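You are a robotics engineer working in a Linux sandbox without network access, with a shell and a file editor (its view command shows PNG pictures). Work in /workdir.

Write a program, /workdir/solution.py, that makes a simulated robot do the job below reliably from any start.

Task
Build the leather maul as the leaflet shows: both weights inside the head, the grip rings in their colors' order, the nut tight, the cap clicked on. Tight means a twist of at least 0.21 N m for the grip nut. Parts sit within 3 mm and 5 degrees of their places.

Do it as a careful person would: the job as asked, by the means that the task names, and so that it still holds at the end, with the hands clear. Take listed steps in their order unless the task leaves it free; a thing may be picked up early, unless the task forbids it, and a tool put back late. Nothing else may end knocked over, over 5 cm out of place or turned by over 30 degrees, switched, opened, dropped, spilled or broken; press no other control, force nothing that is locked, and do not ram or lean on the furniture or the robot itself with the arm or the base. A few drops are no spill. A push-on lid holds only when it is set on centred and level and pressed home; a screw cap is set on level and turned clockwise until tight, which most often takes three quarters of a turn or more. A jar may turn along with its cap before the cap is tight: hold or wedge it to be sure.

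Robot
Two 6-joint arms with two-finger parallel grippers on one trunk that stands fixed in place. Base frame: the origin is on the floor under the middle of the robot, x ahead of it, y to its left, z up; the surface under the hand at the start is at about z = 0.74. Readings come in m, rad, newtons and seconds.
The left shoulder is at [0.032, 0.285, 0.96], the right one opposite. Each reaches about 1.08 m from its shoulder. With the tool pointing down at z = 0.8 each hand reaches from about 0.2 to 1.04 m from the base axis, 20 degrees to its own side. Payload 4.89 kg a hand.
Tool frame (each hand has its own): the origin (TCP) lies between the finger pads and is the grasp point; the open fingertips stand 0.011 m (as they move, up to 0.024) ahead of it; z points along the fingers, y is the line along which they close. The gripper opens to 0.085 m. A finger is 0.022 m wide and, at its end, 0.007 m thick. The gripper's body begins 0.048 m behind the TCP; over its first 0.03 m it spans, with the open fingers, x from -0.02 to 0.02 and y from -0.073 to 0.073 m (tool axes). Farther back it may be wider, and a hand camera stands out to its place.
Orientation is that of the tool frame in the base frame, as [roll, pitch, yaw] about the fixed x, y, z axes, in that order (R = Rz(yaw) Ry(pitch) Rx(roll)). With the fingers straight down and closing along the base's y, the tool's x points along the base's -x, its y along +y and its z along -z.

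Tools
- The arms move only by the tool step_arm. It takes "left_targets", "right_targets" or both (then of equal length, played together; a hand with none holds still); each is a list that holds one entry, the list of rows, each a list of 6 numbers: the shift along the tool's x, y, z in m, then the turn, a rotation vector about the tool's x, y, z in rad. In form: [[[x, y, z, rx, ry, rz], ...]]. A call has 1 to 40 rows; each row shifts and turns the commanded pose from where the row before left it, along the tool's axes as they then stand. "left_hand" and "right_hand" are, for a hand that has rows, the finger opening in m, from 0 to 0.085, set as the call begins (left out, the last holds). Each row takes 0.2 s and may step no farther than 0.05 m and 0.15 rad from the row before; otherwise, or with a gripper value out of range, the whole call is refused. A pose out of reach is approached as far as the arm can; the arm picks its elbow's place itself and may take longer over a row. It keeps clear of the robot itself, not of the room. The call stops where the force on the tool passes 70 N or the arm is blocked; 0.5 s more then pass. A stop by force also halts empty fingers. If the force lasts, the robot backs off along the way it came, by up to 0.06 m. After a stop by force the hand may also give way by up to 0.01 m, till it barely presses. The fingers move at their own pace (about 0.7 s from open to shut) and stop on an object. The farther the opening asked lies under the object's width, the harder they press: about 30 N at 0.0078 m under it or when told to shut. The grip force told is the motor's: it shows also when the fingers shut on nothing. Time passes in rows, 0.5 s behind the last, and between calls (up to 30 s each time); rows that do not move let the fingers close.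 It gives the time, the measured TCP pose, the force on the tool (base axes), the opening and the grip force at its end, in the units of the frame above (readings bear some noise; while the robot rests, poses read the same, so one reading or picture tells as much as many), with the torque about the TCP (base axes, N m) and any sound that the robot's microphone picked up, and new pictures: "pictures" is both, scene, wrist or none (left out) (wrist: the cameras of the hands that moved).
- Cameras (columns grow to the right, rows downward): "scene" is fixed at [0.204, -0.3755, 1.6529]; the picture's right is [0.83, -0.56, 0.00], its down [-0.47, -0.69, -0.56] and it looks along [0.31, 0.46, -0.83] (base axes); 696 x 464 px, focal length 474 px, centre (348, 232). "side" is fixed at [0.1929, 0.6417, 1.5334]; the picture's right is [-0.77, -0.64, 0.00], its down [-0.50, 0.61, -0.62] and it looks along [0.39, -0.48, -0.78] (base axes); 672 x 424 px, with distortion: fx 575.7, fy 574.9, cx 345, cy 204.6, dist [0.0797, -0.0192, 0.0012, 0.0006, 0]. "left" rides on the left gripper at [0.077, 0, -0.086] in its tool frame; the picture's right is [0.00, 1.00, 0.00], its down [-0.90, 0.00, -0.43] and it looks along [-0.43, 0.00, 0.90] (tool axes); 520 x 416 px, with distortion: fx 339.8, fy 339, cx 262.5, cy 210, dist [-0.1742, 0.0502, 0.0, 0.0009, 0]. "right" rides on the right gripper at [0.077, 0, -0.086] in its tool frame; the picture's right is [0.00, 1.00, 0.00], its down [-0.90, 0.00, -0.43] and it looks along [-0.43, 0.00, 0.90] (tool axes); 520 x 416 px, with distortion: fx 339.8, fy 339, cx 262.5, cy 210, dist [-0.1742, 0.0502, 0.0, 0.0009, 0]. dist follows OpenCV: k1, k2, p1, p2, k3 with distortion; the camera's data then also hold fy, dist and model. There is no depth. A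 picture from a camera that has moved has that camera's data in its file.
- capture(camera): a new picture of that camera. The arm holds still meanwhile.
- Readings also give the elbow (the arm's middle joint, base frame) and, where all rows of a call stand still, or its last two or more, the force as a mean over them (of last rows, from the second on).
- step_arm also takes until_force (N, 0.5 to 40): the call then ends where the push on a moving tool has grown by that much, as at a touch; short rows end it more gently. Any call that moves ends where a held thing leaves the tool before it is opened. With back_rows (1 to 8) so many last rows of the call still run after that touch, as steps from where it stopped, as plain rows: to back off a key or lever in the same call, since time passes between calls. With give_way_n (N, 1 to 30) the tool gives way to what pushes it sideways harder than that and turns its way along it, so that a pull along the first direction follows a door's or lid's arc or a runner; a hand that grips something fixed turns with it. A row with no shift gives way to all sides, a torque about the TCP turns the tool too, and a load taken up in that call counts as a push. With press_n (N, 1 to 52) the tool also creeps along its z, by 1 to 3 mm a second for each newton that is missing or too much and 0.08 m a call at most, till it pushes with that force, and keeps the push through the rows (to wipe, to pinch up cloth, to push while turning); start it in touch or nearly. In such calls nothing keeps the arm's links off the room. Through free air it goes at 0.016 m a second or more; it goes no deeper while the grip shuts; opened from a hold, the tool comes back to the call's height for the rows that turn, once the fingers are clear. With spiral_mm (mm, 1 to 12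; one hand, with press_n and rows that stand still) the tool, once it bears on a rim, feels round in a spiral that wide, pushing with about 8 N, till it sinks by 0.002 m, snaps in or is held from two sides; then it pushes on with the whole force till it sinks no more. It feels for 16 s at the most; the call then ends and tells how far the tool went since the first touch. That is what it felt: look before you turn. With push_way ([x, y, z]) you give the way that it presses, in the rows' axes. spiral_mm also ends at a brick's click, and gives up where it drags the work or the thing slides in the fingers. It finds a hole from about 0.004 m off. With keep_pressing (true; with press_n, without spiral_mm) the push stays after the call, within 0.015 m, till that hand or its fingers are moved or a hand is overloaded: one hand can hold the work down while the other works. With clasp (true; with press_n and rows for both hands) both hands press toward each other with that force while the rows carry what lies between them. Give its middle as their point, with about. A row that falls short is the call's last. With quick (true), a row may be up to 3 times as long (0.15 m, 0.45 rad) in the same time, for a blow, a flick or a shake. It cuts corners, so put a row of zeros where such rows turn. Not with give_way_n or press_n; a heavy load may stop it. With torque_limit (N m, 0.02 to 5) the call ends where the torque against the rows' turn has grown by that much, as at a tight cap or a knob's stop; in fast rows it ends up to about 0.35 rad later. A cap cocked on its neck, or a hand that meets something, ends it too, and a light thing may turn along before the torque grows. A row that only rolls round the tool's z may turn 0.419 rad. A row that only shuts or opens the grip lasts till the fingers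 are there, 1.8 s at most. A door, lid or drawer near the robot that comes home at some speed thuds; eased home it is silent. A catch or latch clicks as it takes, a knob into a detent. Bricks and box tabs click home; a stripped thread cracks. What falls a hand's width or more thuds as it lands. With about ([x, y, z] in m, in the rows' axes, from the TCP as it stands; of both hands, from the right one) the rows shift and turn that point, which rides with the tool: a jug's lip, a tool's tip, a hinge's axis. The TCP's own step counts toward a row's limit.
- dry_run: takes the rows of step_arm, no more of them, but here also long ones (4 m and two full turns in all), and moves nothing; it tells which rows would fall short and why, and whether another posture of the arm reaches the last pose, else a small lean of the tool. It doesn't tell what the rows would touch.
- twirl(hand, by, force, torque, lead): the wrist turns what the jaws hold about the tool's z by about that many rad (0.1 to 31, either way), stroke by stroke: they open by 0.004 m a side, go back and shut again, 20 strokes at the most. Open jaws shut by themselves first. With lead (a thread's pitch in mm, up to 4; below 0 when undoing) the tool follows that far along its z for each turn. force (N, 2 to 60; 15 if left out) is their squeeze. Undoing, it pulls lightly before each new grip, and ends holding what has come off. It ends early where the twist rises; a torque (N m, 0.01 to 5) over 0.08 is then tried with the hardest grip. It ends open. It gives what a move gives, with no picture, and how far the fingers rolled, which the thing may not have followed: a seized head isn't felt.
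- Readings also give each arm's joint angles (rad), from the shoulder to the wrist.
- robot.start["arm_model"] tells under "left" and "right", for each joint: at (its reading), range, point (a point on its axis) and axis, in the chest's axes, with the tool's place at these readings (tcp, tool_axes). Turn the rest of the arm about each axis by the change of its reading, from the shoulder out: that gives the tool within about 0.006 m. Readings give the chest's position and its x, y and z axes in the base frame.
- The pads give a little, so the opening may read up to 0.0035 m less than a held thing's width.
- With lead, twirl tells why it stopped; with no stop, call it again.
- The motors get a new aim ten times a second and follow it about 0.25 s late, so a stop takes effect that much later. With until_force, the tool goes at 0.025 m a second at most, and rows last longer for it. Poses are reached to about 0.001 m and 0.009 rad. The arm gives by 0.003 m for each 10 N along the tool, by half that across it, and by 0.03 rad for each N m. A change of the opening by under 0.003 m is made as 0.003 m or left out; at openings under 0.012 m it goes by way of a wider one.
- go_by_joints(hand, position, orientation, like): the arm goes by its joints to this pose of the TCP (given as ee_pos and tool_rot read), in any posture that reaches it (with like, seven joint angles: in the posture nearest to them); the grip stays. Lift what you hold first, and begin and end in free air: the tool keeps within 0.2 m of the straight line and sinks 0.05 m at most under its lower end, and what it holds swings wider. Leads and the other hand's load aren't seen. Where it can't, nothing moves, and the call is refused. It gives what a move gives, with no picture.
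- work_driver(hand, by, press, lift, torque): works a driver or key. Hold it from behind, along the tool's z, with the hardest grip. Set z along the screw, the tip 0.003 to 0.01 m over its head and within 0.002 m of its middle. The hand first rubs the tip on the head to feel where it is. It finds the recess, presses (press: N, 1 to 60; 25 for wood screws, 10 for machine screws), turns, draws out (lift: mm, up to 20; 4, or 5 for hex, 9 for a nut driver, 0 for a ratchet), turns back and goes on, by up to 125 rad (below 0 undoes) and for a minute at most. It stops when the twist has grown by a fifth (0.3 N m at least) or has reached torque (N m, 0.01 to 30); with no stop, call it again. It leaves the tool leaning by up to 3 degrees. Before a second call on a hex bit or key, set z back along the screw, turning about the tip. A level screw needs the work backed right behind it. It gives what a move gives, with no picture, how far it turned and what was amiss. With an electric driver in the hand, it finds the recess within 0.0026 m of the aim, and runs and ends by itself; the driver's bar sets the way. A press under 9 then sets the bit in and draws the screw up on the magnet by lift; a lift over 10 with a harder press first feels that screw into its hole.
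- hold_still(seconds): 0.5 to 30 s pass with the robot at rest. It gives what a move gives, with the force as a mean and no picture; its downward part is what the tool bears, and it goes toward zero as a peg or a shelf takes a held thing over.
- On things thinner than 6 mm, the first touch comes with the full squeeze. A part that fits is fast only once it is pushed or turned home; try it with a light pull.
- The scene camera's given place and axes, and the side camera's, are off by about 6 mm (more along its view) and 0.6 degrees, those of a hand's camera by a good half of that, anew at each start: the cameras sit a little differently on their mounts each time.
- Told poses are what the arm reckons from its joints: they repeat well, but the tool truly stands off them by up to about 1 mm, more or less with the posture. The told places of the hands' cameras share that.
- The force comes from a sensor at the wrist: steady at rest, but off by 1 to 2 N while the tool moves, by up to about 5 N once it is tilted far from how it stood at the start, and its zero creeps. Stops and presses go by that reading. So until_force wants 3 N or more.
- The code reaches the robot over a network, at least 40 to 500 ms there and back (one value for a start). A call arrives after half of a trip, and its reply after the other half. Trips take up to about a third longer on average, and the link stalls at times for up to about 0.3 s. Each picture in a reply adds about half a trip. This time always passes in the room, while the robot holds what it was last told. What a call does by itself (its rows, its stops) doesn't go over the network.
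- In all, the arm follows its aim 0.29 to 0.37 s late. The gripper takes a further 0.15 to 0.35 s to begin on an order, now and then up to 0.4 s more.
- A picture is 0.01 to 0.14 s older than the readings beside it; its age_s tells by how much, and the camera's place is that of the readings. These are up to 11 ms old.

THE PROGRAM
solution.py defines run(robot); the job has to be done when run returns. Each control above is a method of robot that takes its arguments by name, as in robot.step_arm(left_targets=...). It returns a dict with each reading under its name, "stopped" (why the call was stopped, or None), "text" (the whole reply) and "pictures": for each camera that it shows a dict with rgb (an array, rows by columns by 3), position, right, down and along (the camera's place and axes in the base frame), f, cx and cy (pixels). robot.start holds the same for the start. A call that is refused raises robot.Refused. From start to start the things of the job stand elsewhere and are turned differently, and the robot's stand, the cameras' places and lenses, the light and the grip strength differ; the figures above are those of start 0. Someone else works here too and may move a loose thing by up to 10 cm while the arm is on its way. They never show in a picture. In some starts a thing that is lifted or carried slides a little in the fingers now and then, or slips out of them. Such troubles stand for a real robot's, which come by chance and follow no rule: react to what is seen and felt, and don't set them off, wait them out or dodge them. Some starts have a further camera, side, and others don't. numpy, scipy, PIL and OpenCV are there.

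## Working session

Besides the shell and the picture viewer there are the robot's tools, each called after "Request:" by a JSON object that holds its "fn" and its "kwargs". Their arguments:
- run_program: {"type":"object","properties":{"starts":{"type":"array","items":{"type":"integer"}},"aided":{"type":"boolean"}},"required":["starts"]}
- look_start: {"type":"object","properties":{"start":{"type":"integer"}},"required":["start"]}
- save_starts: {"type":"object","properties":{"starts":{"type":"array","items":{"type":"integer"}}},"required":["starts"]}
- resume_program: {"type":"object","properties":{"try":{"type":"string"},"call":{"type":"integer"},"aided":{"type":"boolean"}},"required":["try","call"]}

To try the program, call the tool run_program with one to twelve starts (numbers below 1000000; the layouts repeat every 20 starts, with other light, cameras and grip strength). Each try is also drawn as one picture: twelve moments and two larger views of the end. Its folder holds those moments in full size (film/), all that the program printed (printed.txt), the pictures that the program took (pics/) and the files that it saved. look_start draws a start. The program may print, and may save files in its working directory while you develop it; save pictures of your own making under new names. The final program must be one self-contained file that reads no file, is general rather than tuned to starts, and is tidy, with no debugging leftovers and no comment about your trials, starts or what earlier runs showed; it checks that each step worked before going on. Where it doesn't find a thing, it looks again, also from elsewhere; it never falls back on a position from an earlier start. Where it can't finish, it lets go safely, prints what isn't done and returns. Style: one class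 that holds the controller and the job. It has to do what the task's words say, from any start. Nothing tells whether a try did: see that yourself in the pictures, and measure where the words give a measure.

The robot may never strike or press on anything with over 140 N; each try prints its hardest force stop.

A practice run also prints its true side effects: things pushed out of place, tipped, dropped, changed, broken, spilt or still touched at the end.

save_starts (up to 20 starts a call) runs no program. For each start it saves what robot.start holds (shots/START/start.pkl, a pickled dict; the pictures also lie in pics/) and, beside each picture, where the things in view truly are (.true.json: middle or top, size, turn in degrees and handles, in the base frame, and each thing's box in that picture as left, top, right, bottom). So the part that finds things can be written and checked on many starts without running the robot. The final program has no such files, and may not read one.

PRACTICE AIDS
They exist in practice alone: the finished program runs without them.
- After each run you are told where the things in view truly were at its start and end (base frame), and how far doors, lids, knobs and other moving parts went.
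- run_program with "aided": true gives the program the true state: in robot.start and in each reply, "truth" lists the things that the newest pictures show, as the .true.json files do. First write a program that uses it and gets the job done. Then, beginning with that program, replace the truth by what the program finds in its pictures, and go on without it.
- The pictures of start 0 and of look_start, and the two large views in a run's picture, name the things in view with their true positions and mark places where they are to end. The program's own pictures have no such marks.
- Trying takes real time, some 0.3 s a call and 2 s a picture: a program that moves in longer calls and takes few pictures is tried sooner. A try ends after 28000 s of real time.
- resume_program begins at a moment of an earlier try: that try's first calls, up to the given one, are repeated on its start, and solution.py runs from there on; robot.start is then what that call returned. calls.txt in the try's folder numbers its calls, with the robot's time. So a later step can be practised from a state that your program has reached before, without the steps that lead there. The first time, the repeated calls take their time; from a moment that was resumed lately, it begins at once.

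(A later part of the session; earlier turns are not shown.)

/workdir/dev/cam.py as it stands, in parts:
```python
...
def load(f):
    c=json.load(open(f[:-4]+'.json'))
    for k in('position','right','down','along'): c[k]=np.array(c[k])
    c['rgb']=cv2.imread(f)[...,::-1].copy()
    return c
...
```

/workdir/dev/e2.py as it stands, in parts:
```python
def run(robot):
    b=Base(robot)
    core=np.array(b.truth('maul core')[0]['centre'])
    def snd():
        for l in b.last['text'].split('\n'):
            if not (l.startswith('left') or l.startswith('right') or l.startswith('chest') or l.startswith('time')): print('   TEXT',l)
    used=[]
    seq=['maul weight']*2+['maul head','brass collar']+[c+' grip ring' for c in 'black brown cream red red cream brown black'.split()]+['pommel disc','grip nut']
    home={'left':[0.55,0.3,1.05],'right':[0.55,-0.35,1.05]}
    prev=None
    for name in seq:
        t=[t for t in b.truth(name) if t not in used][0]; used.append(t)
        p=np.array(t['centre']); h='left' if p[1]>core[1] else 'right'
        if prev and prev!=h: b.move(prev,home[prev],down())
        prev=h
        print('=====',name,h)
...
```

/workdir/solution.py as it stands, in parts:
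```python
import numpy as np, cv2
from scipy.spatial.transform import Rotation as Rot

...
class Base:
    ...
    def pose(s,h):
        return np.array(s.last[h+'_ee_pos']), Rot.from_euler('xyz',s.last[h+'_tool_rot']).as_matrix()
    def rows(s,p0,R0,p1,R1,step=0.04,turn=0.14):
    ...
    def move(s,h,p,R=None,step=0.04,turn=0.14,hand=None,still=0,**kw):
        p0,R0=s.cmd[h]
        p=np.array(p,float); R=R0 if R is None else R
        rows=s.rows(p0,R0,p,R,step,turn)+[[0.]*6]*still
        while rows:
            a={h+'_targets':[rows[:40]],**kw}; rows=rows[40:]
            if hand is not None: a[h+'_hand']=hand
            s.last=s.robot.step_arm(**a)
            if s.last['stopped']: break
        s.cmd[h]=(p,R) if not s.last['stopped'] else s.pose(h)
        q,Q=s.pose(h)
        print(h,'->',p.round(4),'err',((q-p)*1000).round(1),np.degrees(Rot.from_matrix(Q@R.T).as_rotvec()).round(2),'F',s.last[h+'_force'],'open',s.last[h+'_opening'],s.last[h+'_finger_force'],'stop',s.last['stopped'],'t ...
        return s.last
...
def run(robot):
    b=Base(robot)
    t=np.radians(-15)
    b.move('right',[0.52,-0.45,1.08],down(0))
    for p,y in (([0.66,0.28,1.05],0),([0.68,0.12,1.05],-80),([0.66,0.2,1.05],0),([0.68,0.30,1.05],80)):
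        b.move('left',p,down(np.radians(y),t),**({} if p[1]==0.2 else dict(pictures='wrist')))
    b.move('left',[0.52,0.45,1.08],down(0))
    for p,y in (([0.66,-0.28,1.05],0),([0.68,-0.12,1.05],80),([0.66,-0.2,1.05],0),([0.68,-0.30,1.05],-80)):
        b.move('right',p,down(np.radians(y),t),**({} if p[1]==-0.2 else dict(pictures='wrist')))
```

View /workdir/tmp/b.png

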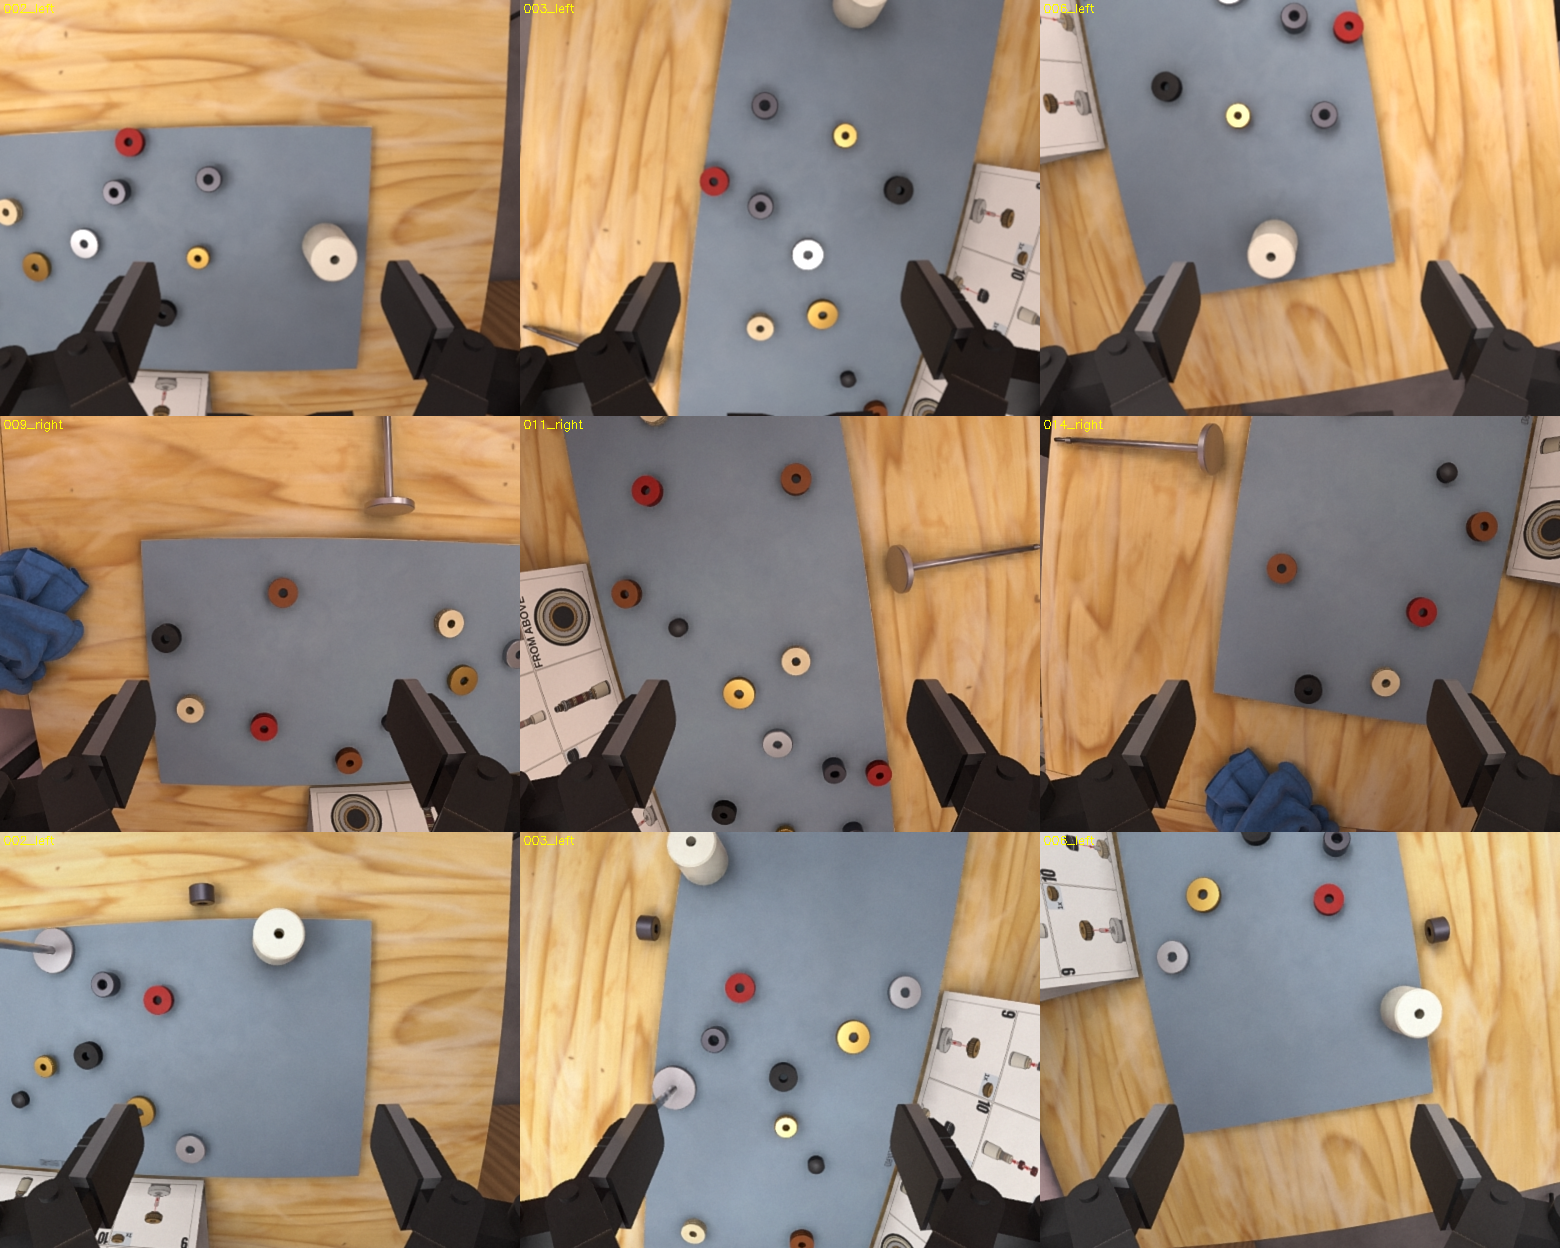

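```bash
cd /workdir; cat > dev/p0_head.py <<'E'
"""Builds the leather maul: weights, head, collar, grip rings, pommel disc, nut and cap."""

from types import SimpleNamespace

import cv2
import numpy as np
from scipy import ndimage
from scipy.optimize import least_squares, linear_sum_assignment
from scipy.spatial.transform import Rotation

UP = np.array([0.0, 0.0, 1.0])
HANDS = ("left", "right")
SIDE = {"left": 1.0, "right": -1.0}

# Radius, height and bore radius of each kind of part; for the core, of its foot.
RING = (0.017, 0.01333, 0.0055)
SHAPES = {
    "core": (0.028, 0.008, 0.0),
    "weight": (0.015, 0.020, 0.0055),
    "head": (0.0275, 0.060, 0.0055),
    "collar": (0.020, 0.010, 0.0055),
    "black ring": RING,
    "brown ring": RING,
    "cream ring": RING,
    "red ring": RING,
    "pommel": (0.0195, 0.010, 0.0055),
    "nut": (0.014, 0.015, 0.0045),
    "cap": (0.011, 0.016, 0.0),
}
# The rod's sections as (radius, from, to), measured from the underside of the foot.
ROD = ((0.005, 0.008, 0.192), (0.004, 0.192, 0.202), (0.003, 0.202, 0.222))
CORE_LENGTH = 0.222
ORDER = ("weight", "weight", "head", "collar",
         "black ring", "brown ring", "cream ring", "red ring",
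         "red ring", "cream ring", "brown ring", "black ring",
         "pommel", "nut", "cap")
TABLE_HEIGHT = 0.74
BOARD_THICKNESS = 0.012


class Trouble(Exception):
    """A step did not work; the text says which."""


class MaulBuilder:
    """The controller and the job.

    A hand's pose is (x, y, z, yaw, lean). The fingers always close level; lean is 0 with the
    fingers straight down and grows as the hand tips over with its camera going up.
    """

E
cat > dev/p1_motion.py <<'E'
    # ------------------------------------------------------------------ arms

    @staticmethod
    def axes(pose):
        """The tool's axes, as columns, for a pose."""
        turn = Rotation.from_euler("yz", [pose[4], pose[3]]).as_matrix()
        return turn * [-1.0, 1.0, -1.0]

    @staticmethod
    def shifted(pose, by):
        """The pose moved by a vector."""
        return np.r_[pose[:3] + by, pose[3:]]

    @staticmethod
    def at_height(pose, z):
        return np.r_[pose[:2], z, pose[3:]]

    def tool(self, hand):
        """The measured place and axes of a tool."""
        turn = Rotation.from_euler("xyz", self.state[hand + "_tool_rot"]).as_matrix()
        return np.array(self.state[hand + "_ee_pos"], float), turn

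    def pose(self, hand):
        """The measured pose, its yaw counted on from the last one."""
        place, turn = self.tool(hand)
        yaw = np.arctan2(-turn[0, 1], turn[1, 1])
        yaw += 2 * np.pi * np.round((self.yaw[hand] - yaw) / (2 * np.pi))
        return np.r_[place, yaw, np.arctan2(turn[2, 0], -turn[2, 2])]

    def opening(self, hand):
        return self.state[hand + "_opening"]

    @staticmethod
    def between(poses, step, turn):
        """Poses along the legs of a way, no farther apart than step and turn."""
        out = []
        for a, b in zip(poses, poses[1:]):
            need = max(np.linalg.norm(b[:3] - a[:3]) / step, np.linalg.norm(b[3:] - a[3:]) / turn)
            count = int(np.ceil(need - 1e-6))
            out += [a + (b - a) * (i + 1) / count for i in range(count)]
        return out

    def command(self, hand, rows, opening=None, **options):
        """One call of step_arm; tells why it stopped, or None."""
        options[hand + "_targets"] = [[[float(v) for v in row] for row in rows]]
        if opening is not None:
            options[hand + "_hand"] = float(np.clip(opening, 0.0, MAX_OPENING))
        self.state = self.robot.step_arm(**options)
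        return self.state["stopped"]

    def move(self, hand, way, opening=None, step=0.045, turn=0.14, wait=0, rest=0, **options):
        """Moves through the poses of a way; tells why it stopped short, or None."""
        place, axes = self.tool(hand)
        poses = self.between([self.pose(hand), *way], step, turn)
        poses = [None] * wait + poses + [None] * rest
        rows = []
        for pose in poses:
            if pose is None:
                rows.append(np.zeros(6))
                continue
            goal = self.axes(pose)
            rows.append(np.r_[axes.T @ (pose[:3] - place), Rotation.from_matrix(axes.T @ goal).as_rotvec()])
            place, axes = pose[:3], goal
        for first in range(0, len(rows), 40):
            stopped = self.command(hand, rows[first:first + 40], opening, **options)
            self.follow_yaw(hand, poses[first:first + 40])
            if stopped:
                return stopped
        return None

    def follow_yaw(self, hand, poses):
        """Keeps count of the hand's yaw from the pose of a way that it came nearest to."""
        place, axes = self.tool(hand)
        poses = [pose for pose in poses if pose is not None]
        if poses:
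            misses = [np.linalg.norm(pose[:3] - place) + 0.1 * np.linalg.norm(self.axes(pose) - axes)
                      for pose in poses]
            self.yaw[hand] = poses[int(np.argmin(misses))][3]

    def set_opening(self, hand, opening):
        self.command(hand, np.zeros((2, 6)), opening)

    def chain(self, hand, joints):
        """Joint points, joint axes, tool place and tool axes of an arm, in the base frame."""
        model = self.robot.start["arm_model"][hand]
        turn = np.array(self.robot.start["chest axes"]).T
        shift = np.array(self.robot.start["chest position"])
        turns = Rotation.from_rotvec(np.array(model["axis"]) * (joints - model["at"])[:, None]).as_matrix()
        points, directions = [], []
        for point, axis, own in zip(np.array(model["point"]), np.array(model["axis"]), turns):
            points.append(turn @ point + shift)
            directions.append(turn @ axis)
            turn = turn @ own
            shift = points[-1] - turn @ point
        return (np.array(points), np.array(directions), turn @ model["tcp"] + shift,
                turn @ np.array(model["tool_axes"]).T)

    def joints(self, hand):
        return np.array(self.state[hand + "_joint angles"], float)

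    def solve(self, hand, pose, joints):
        """Joint angles for a pose, found from nearby ones; None if it lies near or beyond a limit."""
        goal = self.axes(pose)
        for _ in range(12):
            points, directions, place, axes = self.chain(hand, joints)
            miss = np.r_[pose[:3] - place, Rotation.from_matrix(goal @ axes.T).as_rotvec()]
            if np.abs(miss).max() < 5e-4:
                break
            jacobian = np.vstack([np.cross(directions, place - points).T, directions.T])
            change = jacobian.T @ np.linalg.solve(jacobian @ jacobian.T + 1e-6 * np.eye(6), miss)
            joints = joints + change * min(1.0, 0.4 / np.abs(change).max())
        else:
            return None
        low, high = np.array(self.robot.start["arm_model"][hand]["range"]).T
        inside = np.all(((joints > low + 0.12) & (joints < high - 0.12)) | (low == high))
        return joints if inside and joints[3] > 0.3 and np.sin(joints[5]) > 0.35 else None

    # ------------------------------------------------------------- clearance

    @staticmethod
    def reach(opening):
        """How far the fingertips stand ahead of the TCP."""
        return np.interp(opening, [0.010, 0.022, 0.035, 0.045, 0.056, 0.071, 0.085],
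                         [0.0246, 0.024, 0.023, 0.0217, 0.0196, 0.0162, 0.011])

    def hand_boxes(self, opening):
        """The hand as boxes in the tool frame: low corners, high corners. The two pads come first."""
        half, tip = opening / 2, self.reach(opening)
        fingers = [((-0.011, half, tip - 0.0375), (0.011, half + 0.008, tip)),
                   ((-0.014, half - 0.002, tip - 0.052), (0.014, half + 0.030, tip - 0.031)),
                   ((-0.019, min(half, 0.5 * half + 0.006), -0.085), (0.019, 0.058 + 0.36 * half, tip - 0.05))]
        boxes = []
        for low, high in fingers:
            boxes += [(low, high), ((low[0], -high[1], low[2]), (high[0], -low[1], high[2]))]
        boxes += [((-0.020, -0.045, -0.100), (0.020, 0.045, -0.048)),
                  ((-0.035, -0.035, -0.140), (0.035, 0.035, -0.098)),
                  ((-0.057, -0.017, -0.118), (-0.030, 0.017, -0.079)),
                  ((0.035, -0.007, -0.125), (0.070, 0.007, -0.098)),
                  ((0.064, -0.014, -0.115), (0.093, 0.014, -0.080)),
                  ((0.090, -0.014, -0.110), (0.102, 0.014, -0.090))]
        boxes = np.array(boxes)
        return boxes[:, 0], boxes[:, 1]

    def arm_balls(self, hand, pose, joints):
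        """Balls (x, y, z, radius) that cover the wrist and, given joint angles, the arm."""
        along = self.axes(pose)[:, 2]
        links = [(pose[:3] - 0.135 * along, pose[:3] - 0.275 * along, 0.043)]
        if joints is not None:
            points = self.chain(hand, joints)[0]
            wrist, inward = pose[:3] - 0.242 * along, points[5] - points[4]
            links += [(wrist, points[5] + 0.2 * (points[5] - wrist), 0.045),
                      (points[5], points[4] - 0.2 * inward, 0.047),
                      (points[4], points[3], 0.052)]
        balls = []
        for a, b, radius in links:
            count = int(np.linalg.norm(b - a) / 0.025) + 2
            balls.append(np.c_[np.linspace(a, b, count), np.full(count, radius)])
        return np.vstack(balls)

    @staticmethod
    def across(axis):
        """Two unit vectors square to an axis (or to each of many) and to each other."""
        first = np.cross(axis, np.where(np.abs(axis[..., :1]) < 0.8, [1.0, 0.0, 0.0], [0.0, 1.0, 0.0]))
        first /= np.linalg.norm(first, axis=-1, keepdims=True)
        return first, np.cross(axis, first)

    def part_points(self, part):
        """Points (x, y, z, 0) over a part's surface."""
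        radius, height, _ = SHAPES[part.kind]
        u, v = self.across(part.axis)
        angles = np.linspace(0, 2 * np.pi, int(radius / 0.001), endpoint=False)
        circle = np.outer(np.cos(angles), u) + np.outer(np.sin(angles), v)
        rings = [(radius, h) for h in np.linspace(-height / 2, height / 2, int(height / 0.01) + 2)]
        rings += [(radius / 2, height / 2), (radius / 2, -height / 2)]
        points = np.vstack([part.centre + r * circle + h * part.axis for r, h in rings])
        return np.c_[points, np.zeros(len(points))]

    def maul_points(self):
        """Points and balls over the core and what has been put on it."""
        if self.core is None:
            return np.zeros((0, 4))
        rod = [np.r_[self.on_rod(h), radius] for radius, low, high in ROD for h in np.arange(low, high, 0.004)]
        return np.vstack([rod, *[self.part_points(part) for part in (self.core, *self.stack_parts())]])

    def obstacles(self, but=None):
        """Points and balls over the maul and all loose parts but one."""
        clouds = [self.part_points(part) for part in self.parts if part is not but]
        if but is not self.core or but is None:
            clouds.append(self.maul_points())
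        return np.vstack([np.zeros((0, 4)), *clouds])

    def board_margin(self, points):
        """How far inside the board's outline points lie; below 0 outside."""
        local = (np.asarray(points)[..., :2] - self.board.centre) @ self.board.axes
        return np.min(self.board.half - np.abs(local), axis=-1)

    def ground(self, points, slack=0.0):
        """The height of the board or the table under points."""
        return np.where(self.board_margin(points) > -slack, self.board.top, self.board.top - BOARD_THICKNESS)

    def back_margin(self, points):
        """How far points stay in front of the leaflet, which leans back behind the board, and the wall."""
        behind = (points[..., :2] - self.board.centre) @ self.board.axes[:, 0] - self.board.half[0]
        height = np.maximum(points[..., 2] - self.board.top, 0.0)
        return np.minimum(np.sin(LEAFLET_LEAN) * height - np.cos(LEAFLET_LEAN) * behind, WALL_BEHIND - behind)

    def gap(self, hand, pose, opening, obstacles, joints=None, load=None):
        """The room that the hand, its load and, given joint angles, the arm have to spare."""
        axes = self.axes(pose)
        low, high = self.hand_boxes(opening)
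        corners = np.where(BOX_CORNERS, high[:, None], low[:, None]) @ axes.T + pose[:3]
        balls = self.arm_balls(hand, pose, joints)
        rest = corners[2:].reshape(-1, 3)
        gaps = [np.min(rest[:, 2] - self.ground(rest, 0.02)) + 0.004,
                np.min(balls[:, 2] - balls[:, 3]) - self.board.top - 0.005,
                np.min(self.back_margin(corners)),
                np.min(self.back_margin(balls[:, :3]) - balls[:, 3]) - 0.005]
        near = obstacles[np.linalg.norm(obstacles[:, :3] - pose[:3] + 0.05 * axes[:, 2], axis=1) < 0.17]
        if len(near):
            local = ((near[:, :3] - pose[:3]) @ axes)[:, None]
            outside = np.linalg.norm(np.maximum(np.maximum(low - local, local - high), 0.0), axis=2)
            spare = (outside - near[:, 3:]).min(axis=0)
            gaps += [2 * spare[:2].min(), spare[2:].min()]
        if load is not None:
            balls = np.vstack([balls, np.c_[load[:, :3] @ axes.T + pose[:3], load[:, 3]]])
        others = obstacles[obstacles[:, 2] > np.min(balls[:, 2] - balls[:, 3]) - 0.03]
        if len(others):
            gaps.append(np.min(cdist(balls[:, :3], others[:, :3]) - balls[:, 3:] - others[:, 3]) - 0.004)
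        if joints is not None:
            other = self.other(hand)
            there = self.pose(other)
            theirs = np.vstack([self.arm_balls(other, there, self.joints(other)), self.hand_balls(there)])
            ours = np.vstack([balls, self.hand_balls(pose)])
            gaps.append(np.min(cdist(ours[:, :3], theirs[:, :3]) - ours[:, 3:] - theirs[:, 3]) - 0.01)
        return min(gaps)

    def hand_balls(self, pose):
        return np.c_[HAND_BALLS[:, :3] @ self.axes(pose).T + pose[:3], HAND_BALLS[:, 3]]

    @staticmethod
    def other(hand):
        return HANDS[1 - HANDS.index(hand)]

    def way_gap(self, hand, way, opening, obstacles, load=None, start=None):
        """The least room along a way and the joint angles at its end; (-1, None) if the arm can't follow."""
        first, joints = start or (self.pose(hand), self.joints(hand))
        least = 1.0
        for pose in self.between([first, *way], 0.02, 0.12):
            joints = self.solve(hand, pose, joints)
            if joints is None:
                return -1.0, None
            least = min(least, self.gap(hand, pose, opening, obstacles, joints, load))
            if least < 0:
                return least, None
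        return least, joints

    def safe_height(self):
        """A height of the TCP at which a hand and what it holds pass over the rod."""
        return self.board.top + CORE_LENGTH + 0.055

    def route(self, hand, goal, opening, obstacles, load=None, start=None, drop=0.0):
        """A clear way to a pose, over the rod's height: the way and the joint angles at its end, or None."""
        first, joints = start or (self.pose(hand), self.joints(hand))
        height = max(self.safe_height() + drop, goal[2])
        rise, over = self.at_height(first, max(height, first[2])), self.at_height(goal, height)
        middle = np.r_[(rise[:3] + over[:3]) / 2, (rise[3] + over[3]) / 2, 0.0]
        for way in ([over], [middle, over]):
            if self.way_gap(hand, [rise], opening, np.zeros((0, 4)), start=(first, joints))[1] is None:
                return None
            raised = self.way_gap(hand, [rise], opening, np.zeros((0, 4)), start=(first, joints))[1]
            least, end = self.way_gap(hand, [*way, goal], opening, obstacles, load, (rise, raised))
            if least >= MIN_GAP:
                return [rise, *way, goal], end
        return None

    def park(self, hand):
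        """Takes a hand up and out to its own side."""
        goal = np.array([0.50, 0.47 * SIDE[hand], self.safe_height() + 0.04, 0.0, 0.0])
        here = self.pose(hand)
        if np.linalg.norm(here - goal) > 0.02:
            self.move(hand, [self.at_height(here, max(here[2], goal[2])), goal])

E
cat > dev/aided1.py <<'E'
    def __init__(self, robot):
        self.robot = robot; self.state = robot.start
        self.yaw = {h: 0.0 for h in HANDS}
        self.stack = []; self.parts = []; self.core = None
        self.logf = open('log.txt','w')
        self.board = SimpleNamespace(top=0.752, centre=np.array([0.8,0]), axes=np.eye(2), half=np.array([0.3,0.6]))

    def on_rod(self, h):
        return self.core.centre + (h - SHAPES['core'][1] / 2) * self.core.axis

    def seat(self, index):
        """Height of a part's underside over the underside of the foot."""
        below = [kind for kind in ORDER[:index] if kind != "weight" or index < 2]
        return SHAPES["core"][1] + sum(SHAPES[kind][1] for kind in below)

    def stack_parts(self):
        return [SimpleNamespace(kind=kind, axis=self.core.axis, centre=self.on_rod(self.seat(i) + SHAPES[kind][1] / 2))
                for i, kind in enumerate(self.stack)]

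    def log(self,*a):
        print(*a,file=self.logf,flush=True)
    def note(self,tag,hand):
        s=self.state
        extra=[l for l in s['text'].split('\n') if not l.startswith(('left_','right_','chest','time','left joints','right joints','stops so'))]
        self.log(f"{s['time']:.1f}",tag,hand,np.round(self.pose(hand),4),'F',s[hand+'_force'],'T',s[hand+'_wrist_torque'],'op',s[hand+'_opening'],s[hand+'_finger_force'],' | '.join(extra)[:300])
    def shot(self,hand,tag):
        import json
        self.state=self.robot.capture(camera=hand)
        self.shots.append(dict(tag=tag,hand=hand,time=self.state['time'],pos=self.state[hand+'_ee_pos'],rot=self.state[hand+'_tool_rot'],opening=self.opening(hand),truth=self.state.get('truth'),cam={k:(v.tolist() if hasattr(v,'tolist') else v) for k,v in self.state['pictures'][hand].items() if k!='rgb'},n=len(self.stack)))
        cv2.imwrite(f'shot{len(self.shots)-1:03d}.png',self.state['pictures'][hand]['rgb'][...,::-1])
        json.dump(self.shots,open('shots.json','w'))
        return self.state.get('truth')
    def kind(self,name):
        return {'maul core':'core','maul weight':'weight','maul head':'head','brass collar':'collar','pommel disc':'pommel','grip nut':'nut','end cap':'cap'}.get(name,name.replace(' grip',''))
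    def update(self,truth):
        for t in truth:
            k=self.kind(t['name']); c=np.array(t['centre'])
            if k=='core':
                self.core=SimpleNamespace(kind=k,centre=np.r_[c[:2],0.756],axis=UP.copy()); continue
        for k in SHAPES:
            ts=[t for t in truth if self.kind(t['name'])==k and np.linalg.norm(np.array(t['centre'][:2])-self.core.centre[:2])>0.01 and t['centre'][2]<0.8]
            ps=[p for p in self.parts if p.kind==k]
            if ts and ps:
                D=cdist([t['centre'] for t in ts],[p.centre for p in ps])
                for i,j in zip(*linear_sum_assignment(D)):
                    if D[i,j]>0.003: self.log('MOVED',k,ps[j].centre,'->',ts[i]['centre'],'tilt',ts[i]['tilt'])
                    ps[j].centre=np.array(ts[i]['centre']); ps[j].tilt=ts[i]['tilt']

    def grasp_pose(self,part,yaw,lean):
        radius,height,_=SHAPES[part.kind]
        tip=self.reach(2*radius)
        g=np.array([0,0,tip-0.008])
        corner=0.008*np.cos(lean)+0.011*abs(np.sin(lean))
        z=part.centre[2]-height/2+corner+max(0.002,height-0.027)
        pose=np.array([0,0,0,yaw,lean],float)
        pose[:3]=np.r_[part.centre[:2],z]-self.axes(pose)@g
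        return pose

    def plan_pick(self,part):
        obst=self.obstacles(part); op=2*SHAPES[part.kind][0]+0.014
        leans={'weight':[(53,0),(0,1)],'head':[(53,0),(0,1)],'nut':[(0,0)],'cap':[(0,0)]}.get(part.kind,[(0,0),(15,.6),(-15,.6)])
        opts=[]
        for lean,pen in leans:
            for yaw in np.radians(np.arange(-180,181,15)):
                pose=self.grasp_pose(part,yaw,np.radians(lean))
                gap=min(self.gap('left',self.shifted(pose,UP*d),op,obst) for d in (0,0.03,0.07,0.12))
                if gap<MIN_GAP: continue
                for hand in HANDS:
                    opts.append((pen-60*min(gap,0.016)+0.1*abs(yaw-self.yaw[hand]*0.5)-0.5*SIDE[hand]*part.centre[1]+0.1*(hand!=self.active),hand,pose,gap))
        opts.sort(key=lambda o:o[0])
        for c,hand,pose,gap in opts:
            r=self.route(hand,pose,op,obst)
            if r: return hand,pose,op,r[0],gap
        raise Trouble('no grasp '+part.kind)

    def plan_put(self,hand,kind,centre,lean,depth):
        obst=self.obstacles(); op=2*SHAPES[kind][0]; H=SHAPES[kind][1]
        opts=[]
        for yaw in sorted(np.radians(np.arange(-180,181,15)),key=lambda y:abs(y-self.yaw[hand]*(1 if lean>0.5 else 0.3))):
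            pose=np.array([0,0,0,yaw,lean],float)
            pose[:3]=self.on_rod(CORE_LENGTH+0.012+H/2)-self.axes(pose)@centre
            end=self.shifted(pose,-UP*(0.012+depth))
            look=self.shifted(pose,UP*0.02+(0.15*np.array([np.cos(yaw),np.sin(yaw),0]) if lean>0.5 else 0))
            if self.gap(hand,end,op+0.012,obst)<0.002: continue
            r=self.route(hand,look,op,obst,drop=max(0,H-0.025))
            if r and self.way_gap(hand,[pose,end],op,obst,start=(look,r[1]))[0]>0.002: return r[0],pose
        raise Trouble('no put '+kind)

    def build(self,upto=14):
        self.shots=[]; self.active='left'
        truth=self.robot.start['truth']
        self.parts=[SimpleNamespace(kind=self.kind(t['name']),centre=np.array(t['centre']),axis=UP.copy(),tilt=t['tilt']) for t in truth if t['name']!='maul core']
        self.update(truth)
        x=max(p.centre[0] for p in self.parts); self.board.centre=np.array([x+0.04-0.3,0]); 
        self.park('right')
        for hand in HANDS:
            s=SIDE[hand]
            for p,y in (([0.68,0.12,1.05],-80),([0.66,0.28,1.05],0),([0.68,0.30,1.05],80)):
                self.move(hand,[np.array([p[0],s*p[1],p[2],s*np.radians(y),np.radians(15)])]); self.update(self.shot(hand,'survey'))
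            self.park(hand)
        for i,kind in enumerate(ORDER[:upto]):
            for attempt in range(3):
                if self.one(i,kind): break
            else: raise Trouble('failed '+kind)

    def one(self,i,kind):
        part=[p for p in self.parts if p.kind==kind][0]
        if part.tilt>5: raise Trouble('tilted '+kind)
        self.log('=====',kind)
        R,H,_=SHAPES[kind]
        if self.active!=('left' if part.centre[1]>0 else 'right'): self.park(self.active)
        hand,pose,op,way,gap=self.plan_pick(part)
        if hand!=self.active: self.park(self.active)
        self.active=hand
        self.log('gap',round(gap,4))
        way[-1]=self.shifted(pose,UP*0.06)
        self.move(hand,way,op); self.note('over',hand)
        old=part.centre.copy(); self.update(self.shot(hand,'near '+kind))
        if np.linalg.norm(old-part.centre)>0.004: return False
        self.move(hand,[self.shifted(pose,UP*0.022)]); 
        if self.move(hand,[pose],step=0.005,until_force=8): self.note('BLOCKED',hand); self.move(hand,[way[-1]]); return False
        self.set_opening(hand,0); self.note('grip',hand)
        p,A=self.tool(hand); centre=A.T@(part.centre-p); centre[1]=0
        self.parts=[q for q in self.parts if q is not part]
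        lean=pose[4]
        seat=CORE_LENGTH-self.seat(i)
        depth=min(seat,0.044+centre[2]+H/2) if lean<0.5 else seat
        way,top=self.plan_put(hand,kind,centre,lean,depth)
        stop=self.move(hand,way); self.note('carried',hand)
        truth=self.shot(hand,'held '+kind)
        p,A=self.tool(hand)
        for t in truth:
            if self.kind(t['name'])==kind and t['centre'][2]>0.85 and np.linalg.norm(t['centre']-p)<0.05:
                now=A.T@(np.array(t['centre'])-p); self.log('in hand',np.round(centre*1000,1),'now',np.round(now*1000,1),'tilt',t['tilt'])
                if np.linalg.norm(now-centre)>0.002: centre=now
        if stop:
            self.log('LOST'); self.parts.insert(0,part)
            self.move(hand,[np.r_[self.pose(hand)[:2],1.05,self.pose(hand)[3],0]],0.085); self.update(self.shot(hand,'lost '+kind))
            self.state=self.robot.capture(camera='scene'); self.update(self.state['truth']); self.log([t for t in self.state['truth'] if self.kind(t['name'])==kind])
            return False
        self.update(truth)
        top[:3]=self.on_rod(CORE_LENGTH+0.012+H/2)-self.axes(top)@centre
        self.move(hand,[self.shifted(top,UP*0.02),self.shifted(top,-UP*0.006)],step=0.03); self.note('tip',hand)
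        stop=self.move(hand,[self.shifted(top,-UP*(0.012+min(depth,0.05)))],step=0.005,until_force=4); self.note('on',hand)
        if not stop and depth>0.05:
            if depth>0.075: self.move(hand,[self.shifted(top,-UP*(0.012+depth-0.015))],step=0.015); self.note('down',hand)
            stop=self.move(hand,[self.shifted(top,-UP*(0.012+depth-0.001))],step=0.005,until_force=4); self.note('end',hand)
        self.log('short by',round((self.pose(hand)[2]-(top[2]-0.012-depth))*1000,1))
        self.set_opening(hand,2*R+0.012); self.note('open',hand)
        self.stack.append(kind)
        here=self.pose(hand)
        self.move(hand,[self.at_height(here,self.safe_height())]); self.note('up',hand)
        truth=self.shot(hand,'after '+kind); self.update(truth)
        self.log([(t['centre'],t['tilt']) for t in truth if self.kind(t['name']) in (kind,'core')],'seat',round(0.752+self.seat(i)+H/2,4))
        return True

def run(robot):
    m=MaulBuilder(robot)
    try: m.build()
    except Trouble as e: print(e)
E
sed -i 's/^from scipy.spatial.transform/from scipy.spatial.distance import cdist\nfrom scipy.spatial.transform/' dev/p0_head.py
sed -i 's/^BOARD_THICKNESS = 0.012/BOARD_THICKNESS = 0.012\nLEAFLET_LEAN = np.radians(25)\nWALL_BEHIND = 0.18\n\nMAX_OPENING = 0.085\nMIN_GAP = 0.006\nBOX_CORNERS = np.array(list(np.ndindex(2, 2, 2)), bool)\nHAND_BALLS = np.array([[0, 0, 0, 0.04], [0, 0.035, -0.055, 0.045], [0, -0.035, -0.055, 0.045],\n                       [0, 0, -0.1, 0.06], [0.083, 0, -0.098, 0.025]])/' dev/p0_head.py
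cat dev/p0_head.py dev/p1_motion.py dev/aided1.py > solution.py
cat > dev/fake.py <<'E'
"""kinematic stand-in for the robot, to check planning without the simulator"""
import pickle,json,glob,numpy as np
from scipy.spatial.transform import Rotation as Rot
class Fake:
    class Refused(Exception): pass
    def __init__(s,n):
        s.start=pickle.load(open(f'/workdir/shots/{n}/start.pkl','rb'))
        th={}
        for f in glob.glob(f'/workdir/shots/{n}/pics/*.true.json'):
            for t in json.load(open(f))['things']: th[(t['name'],tuple(t['centre']))]=t
        s.start['truth']=list(th.values()); s.st=dict(s.start); s.st['truth']=[]; s.m=None; s.yaw={'left':0,'right':0}
    def step_arm(s,**k):
        st=s.st=dict(s.st)
        for h in('left','right'):
            if h+'_targets' not in k: continue
            p=np.array(st[h+'_ee_pos']);R=Rot.from_euler('xyz',st[h+'_tool_rot']).as_matrix(); q=np.array(st[h+'_joint angles'])
            rows=k[h+'_targets'][0]; assert 0<len(rows)<=40
            for r in rows:
                assert np.linalg.norm(r[:3])<=0.05 and np.linalg.norm(r[3:])<=0.15,r
                p=p+R@r[:3];R=R@Rot.from_rotvec(r[3:]).as_matrix()
                q2=s.m.solve(h,np.r_[p,np.arctan2(-R[0,1],R[1,1]),np.arctan2(R[2,0],-R[2,2])],q)
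                if q2 is None: print('  fake: unreachable',h,p.round(3),q.round(2))
                else: q=q2
            st[h+'_ee_pos']=list(p);st[h+'_tool_rot']=list(Rot.from_matrix(R).as_euler('xyz'));st[h+'_joint angles']=list(q)
            if h+'_hand' in k: st[h+'_opening']=k[h+'_hand']
            st['time']+=0.2*len(rows)+0.8
        return st
    def capture(s,camera): return s.st
E
cat > tmp/f.py <<'E'
import sys,os,time; sys.path[:0]=['/workdir','/workdir/dev']; os.chdir('/workdir/tmp')
import solution as S, fake
S.MaulBuilder.shot=lambda *a:[]
for n in map(int,sys.argv[1:]):
    r=fake.Fake(n); m=S.MaulBuilder(r); r.m=m; t=time.time()
    try: m.build(); print(n,'ok',round(r.st['time']),round(time.time()-t))
    except S.Trouble as e: print(n,e)
E
python3 tmp/f.py 0 1 2; grep "=====\|gap\|grip\|end\| on " tmp/log.txt | cut -c1-90 | head -40
```

```text
0 ok 315 9
1 ok 301 7
2 ok 318 9
===== weight
gap 0.0176
33.6 grip left [ 0.5773  0.07    0.7769 -0.      0.925 ] F [0.0, 0.0, 0.0] T [0.0, 0.0, 0.
42.4 on left [ 0.6361 -0.1074  0.9489  1.0472  0.925 ] F [0.0, 0.0, 0.0] T [0.0, 0.0, 0.0]
46.6 end left [ 0.6361 -0.1074  0.7859  1.0472  0.925 ] F [0.0, 0.0, 0.0] T [0.0, 0.0, 0.0
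===== weight
gap 0.0232
57.4 grip left [0.5989 0.2612 0.7769 0.2618 0.925 ] F [0.0, 0.0, 0.0] T [0.0, 0.0, 0.0] op
65.8 on left [ 0.6361 -0.1074  0.9489  1.0472  0.925 ] F [0.0, 0.0, 0.0] T [0.0, 0.0, 0.0]
69.8 end left [ 0.6361 -0.1074  0.8059  1.0472  0.925 ] F [0.0, 0.0, 0.0] T [0.0, 0.0, 0.0
===== head
gap 0.0551
80.6 grip left [0.5662 0.3717 0.8057 0.5236 0.925 ] F [0.0, 0.0, 0.0] T [0.0, 0.0, 0.0] op
89.8 on left [ 0.6347 -0.1098  0.9777  1.0472  0.925 ] F [0.0, 0.0, 0.0] T [0.0, 0.0, 0.0]
94.0 end left [ 0.6347 -0.1098  0.8147  1.0472  0.925 ] F [0.0, 0.0, 0.0] T [0.0, 0.0, 0.0
===== collar
gap 0.0141
109.4 grip left [ 0.702  -0.103   0.7764 -0.2618  0.    ] F [0.0, 0.0, 0.0] T [0.0, 0.0, 0
116.0 on left [ 0.63   -0.118   0.9483  0.      0.    ] F [0.0, 0.0, 0.0] T [0.0, 0.0, 0.0
117.6 end left [ 0.63  -0.118  0.931 -0.     0.   ] F [0.0, 0.0, 0.0] T [0.0, 0.0, 0.0] op
===== black ring
gap 0.0235
132.2 grip left [ 0.732  -0.003   0.7774  0.      0.    ] F [0.0, 0.0, 0.0] T [0.0, 0.0, 0
139.2 on left [ 0.63   -0.118   0.9491  0.      0.    ] F [0.0, 0.0, 0.0] T [0.0, 0.0, 0.0
140.8 end left [ 0.63  -0.118  0.931 -0.     0.   ] F [0.0, 0.0, 0.0] T [0.0, 0.0, 0.0] op
===== brown ring
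gap 0.0232
154.2 grip right [ 0.556  -0.224   0.7774  0.      0.    ] F [0.0, 0.0, 0.0] T [0.0, 0.0, 
161.0 on right [ 0.63   -0.118   0.9491  0.      0.    ] F [0.0, 0.0, 0.0] T [0.0, 0.0, 0.
162.6 end right [ 0.63  -0.118  0.931 -0.     0.   ] F [0.0, 0.0, 0.0] T [0.0, 0.0, 0.0] o
===== cream ring
gap 0.0315
172.2 grip right [ 0.733  -0.338   0.7774  0.      0.    ] F [0.0, 0.0, 0.0] T [0.0, 0.0, 
179.6 on right [ 0.63   -0.118   0.9491  0.      0.    ] F [0.0, 0.0, 0.0] T [0.0, 0.0, 0.
181.2 end right [ 0.63  -0.118  0.931 -0.     0.   ] F [0.0, 0.0, 0.0] T [0.0, 0.0, 0.0] o
===== red ring
gap 0.0154
191.2 grip right [ 0.553  -0.145   0.7774  1.0472 -0.    ] F [0.0, 0.0, 0.0] T [0.0, 0.0, 
198.6 on right [ 0.63   -0.118   0.9491  0.2618  0.    ] F [0.0, 0.0, 0.0] T [0.0, 0.0, 0.
200.2 end right [ 0.63   -0.118   0.931   0.2618  0.    ] F [0.0, 0.0, 0.0] T [0.0, 0.0, 0
```

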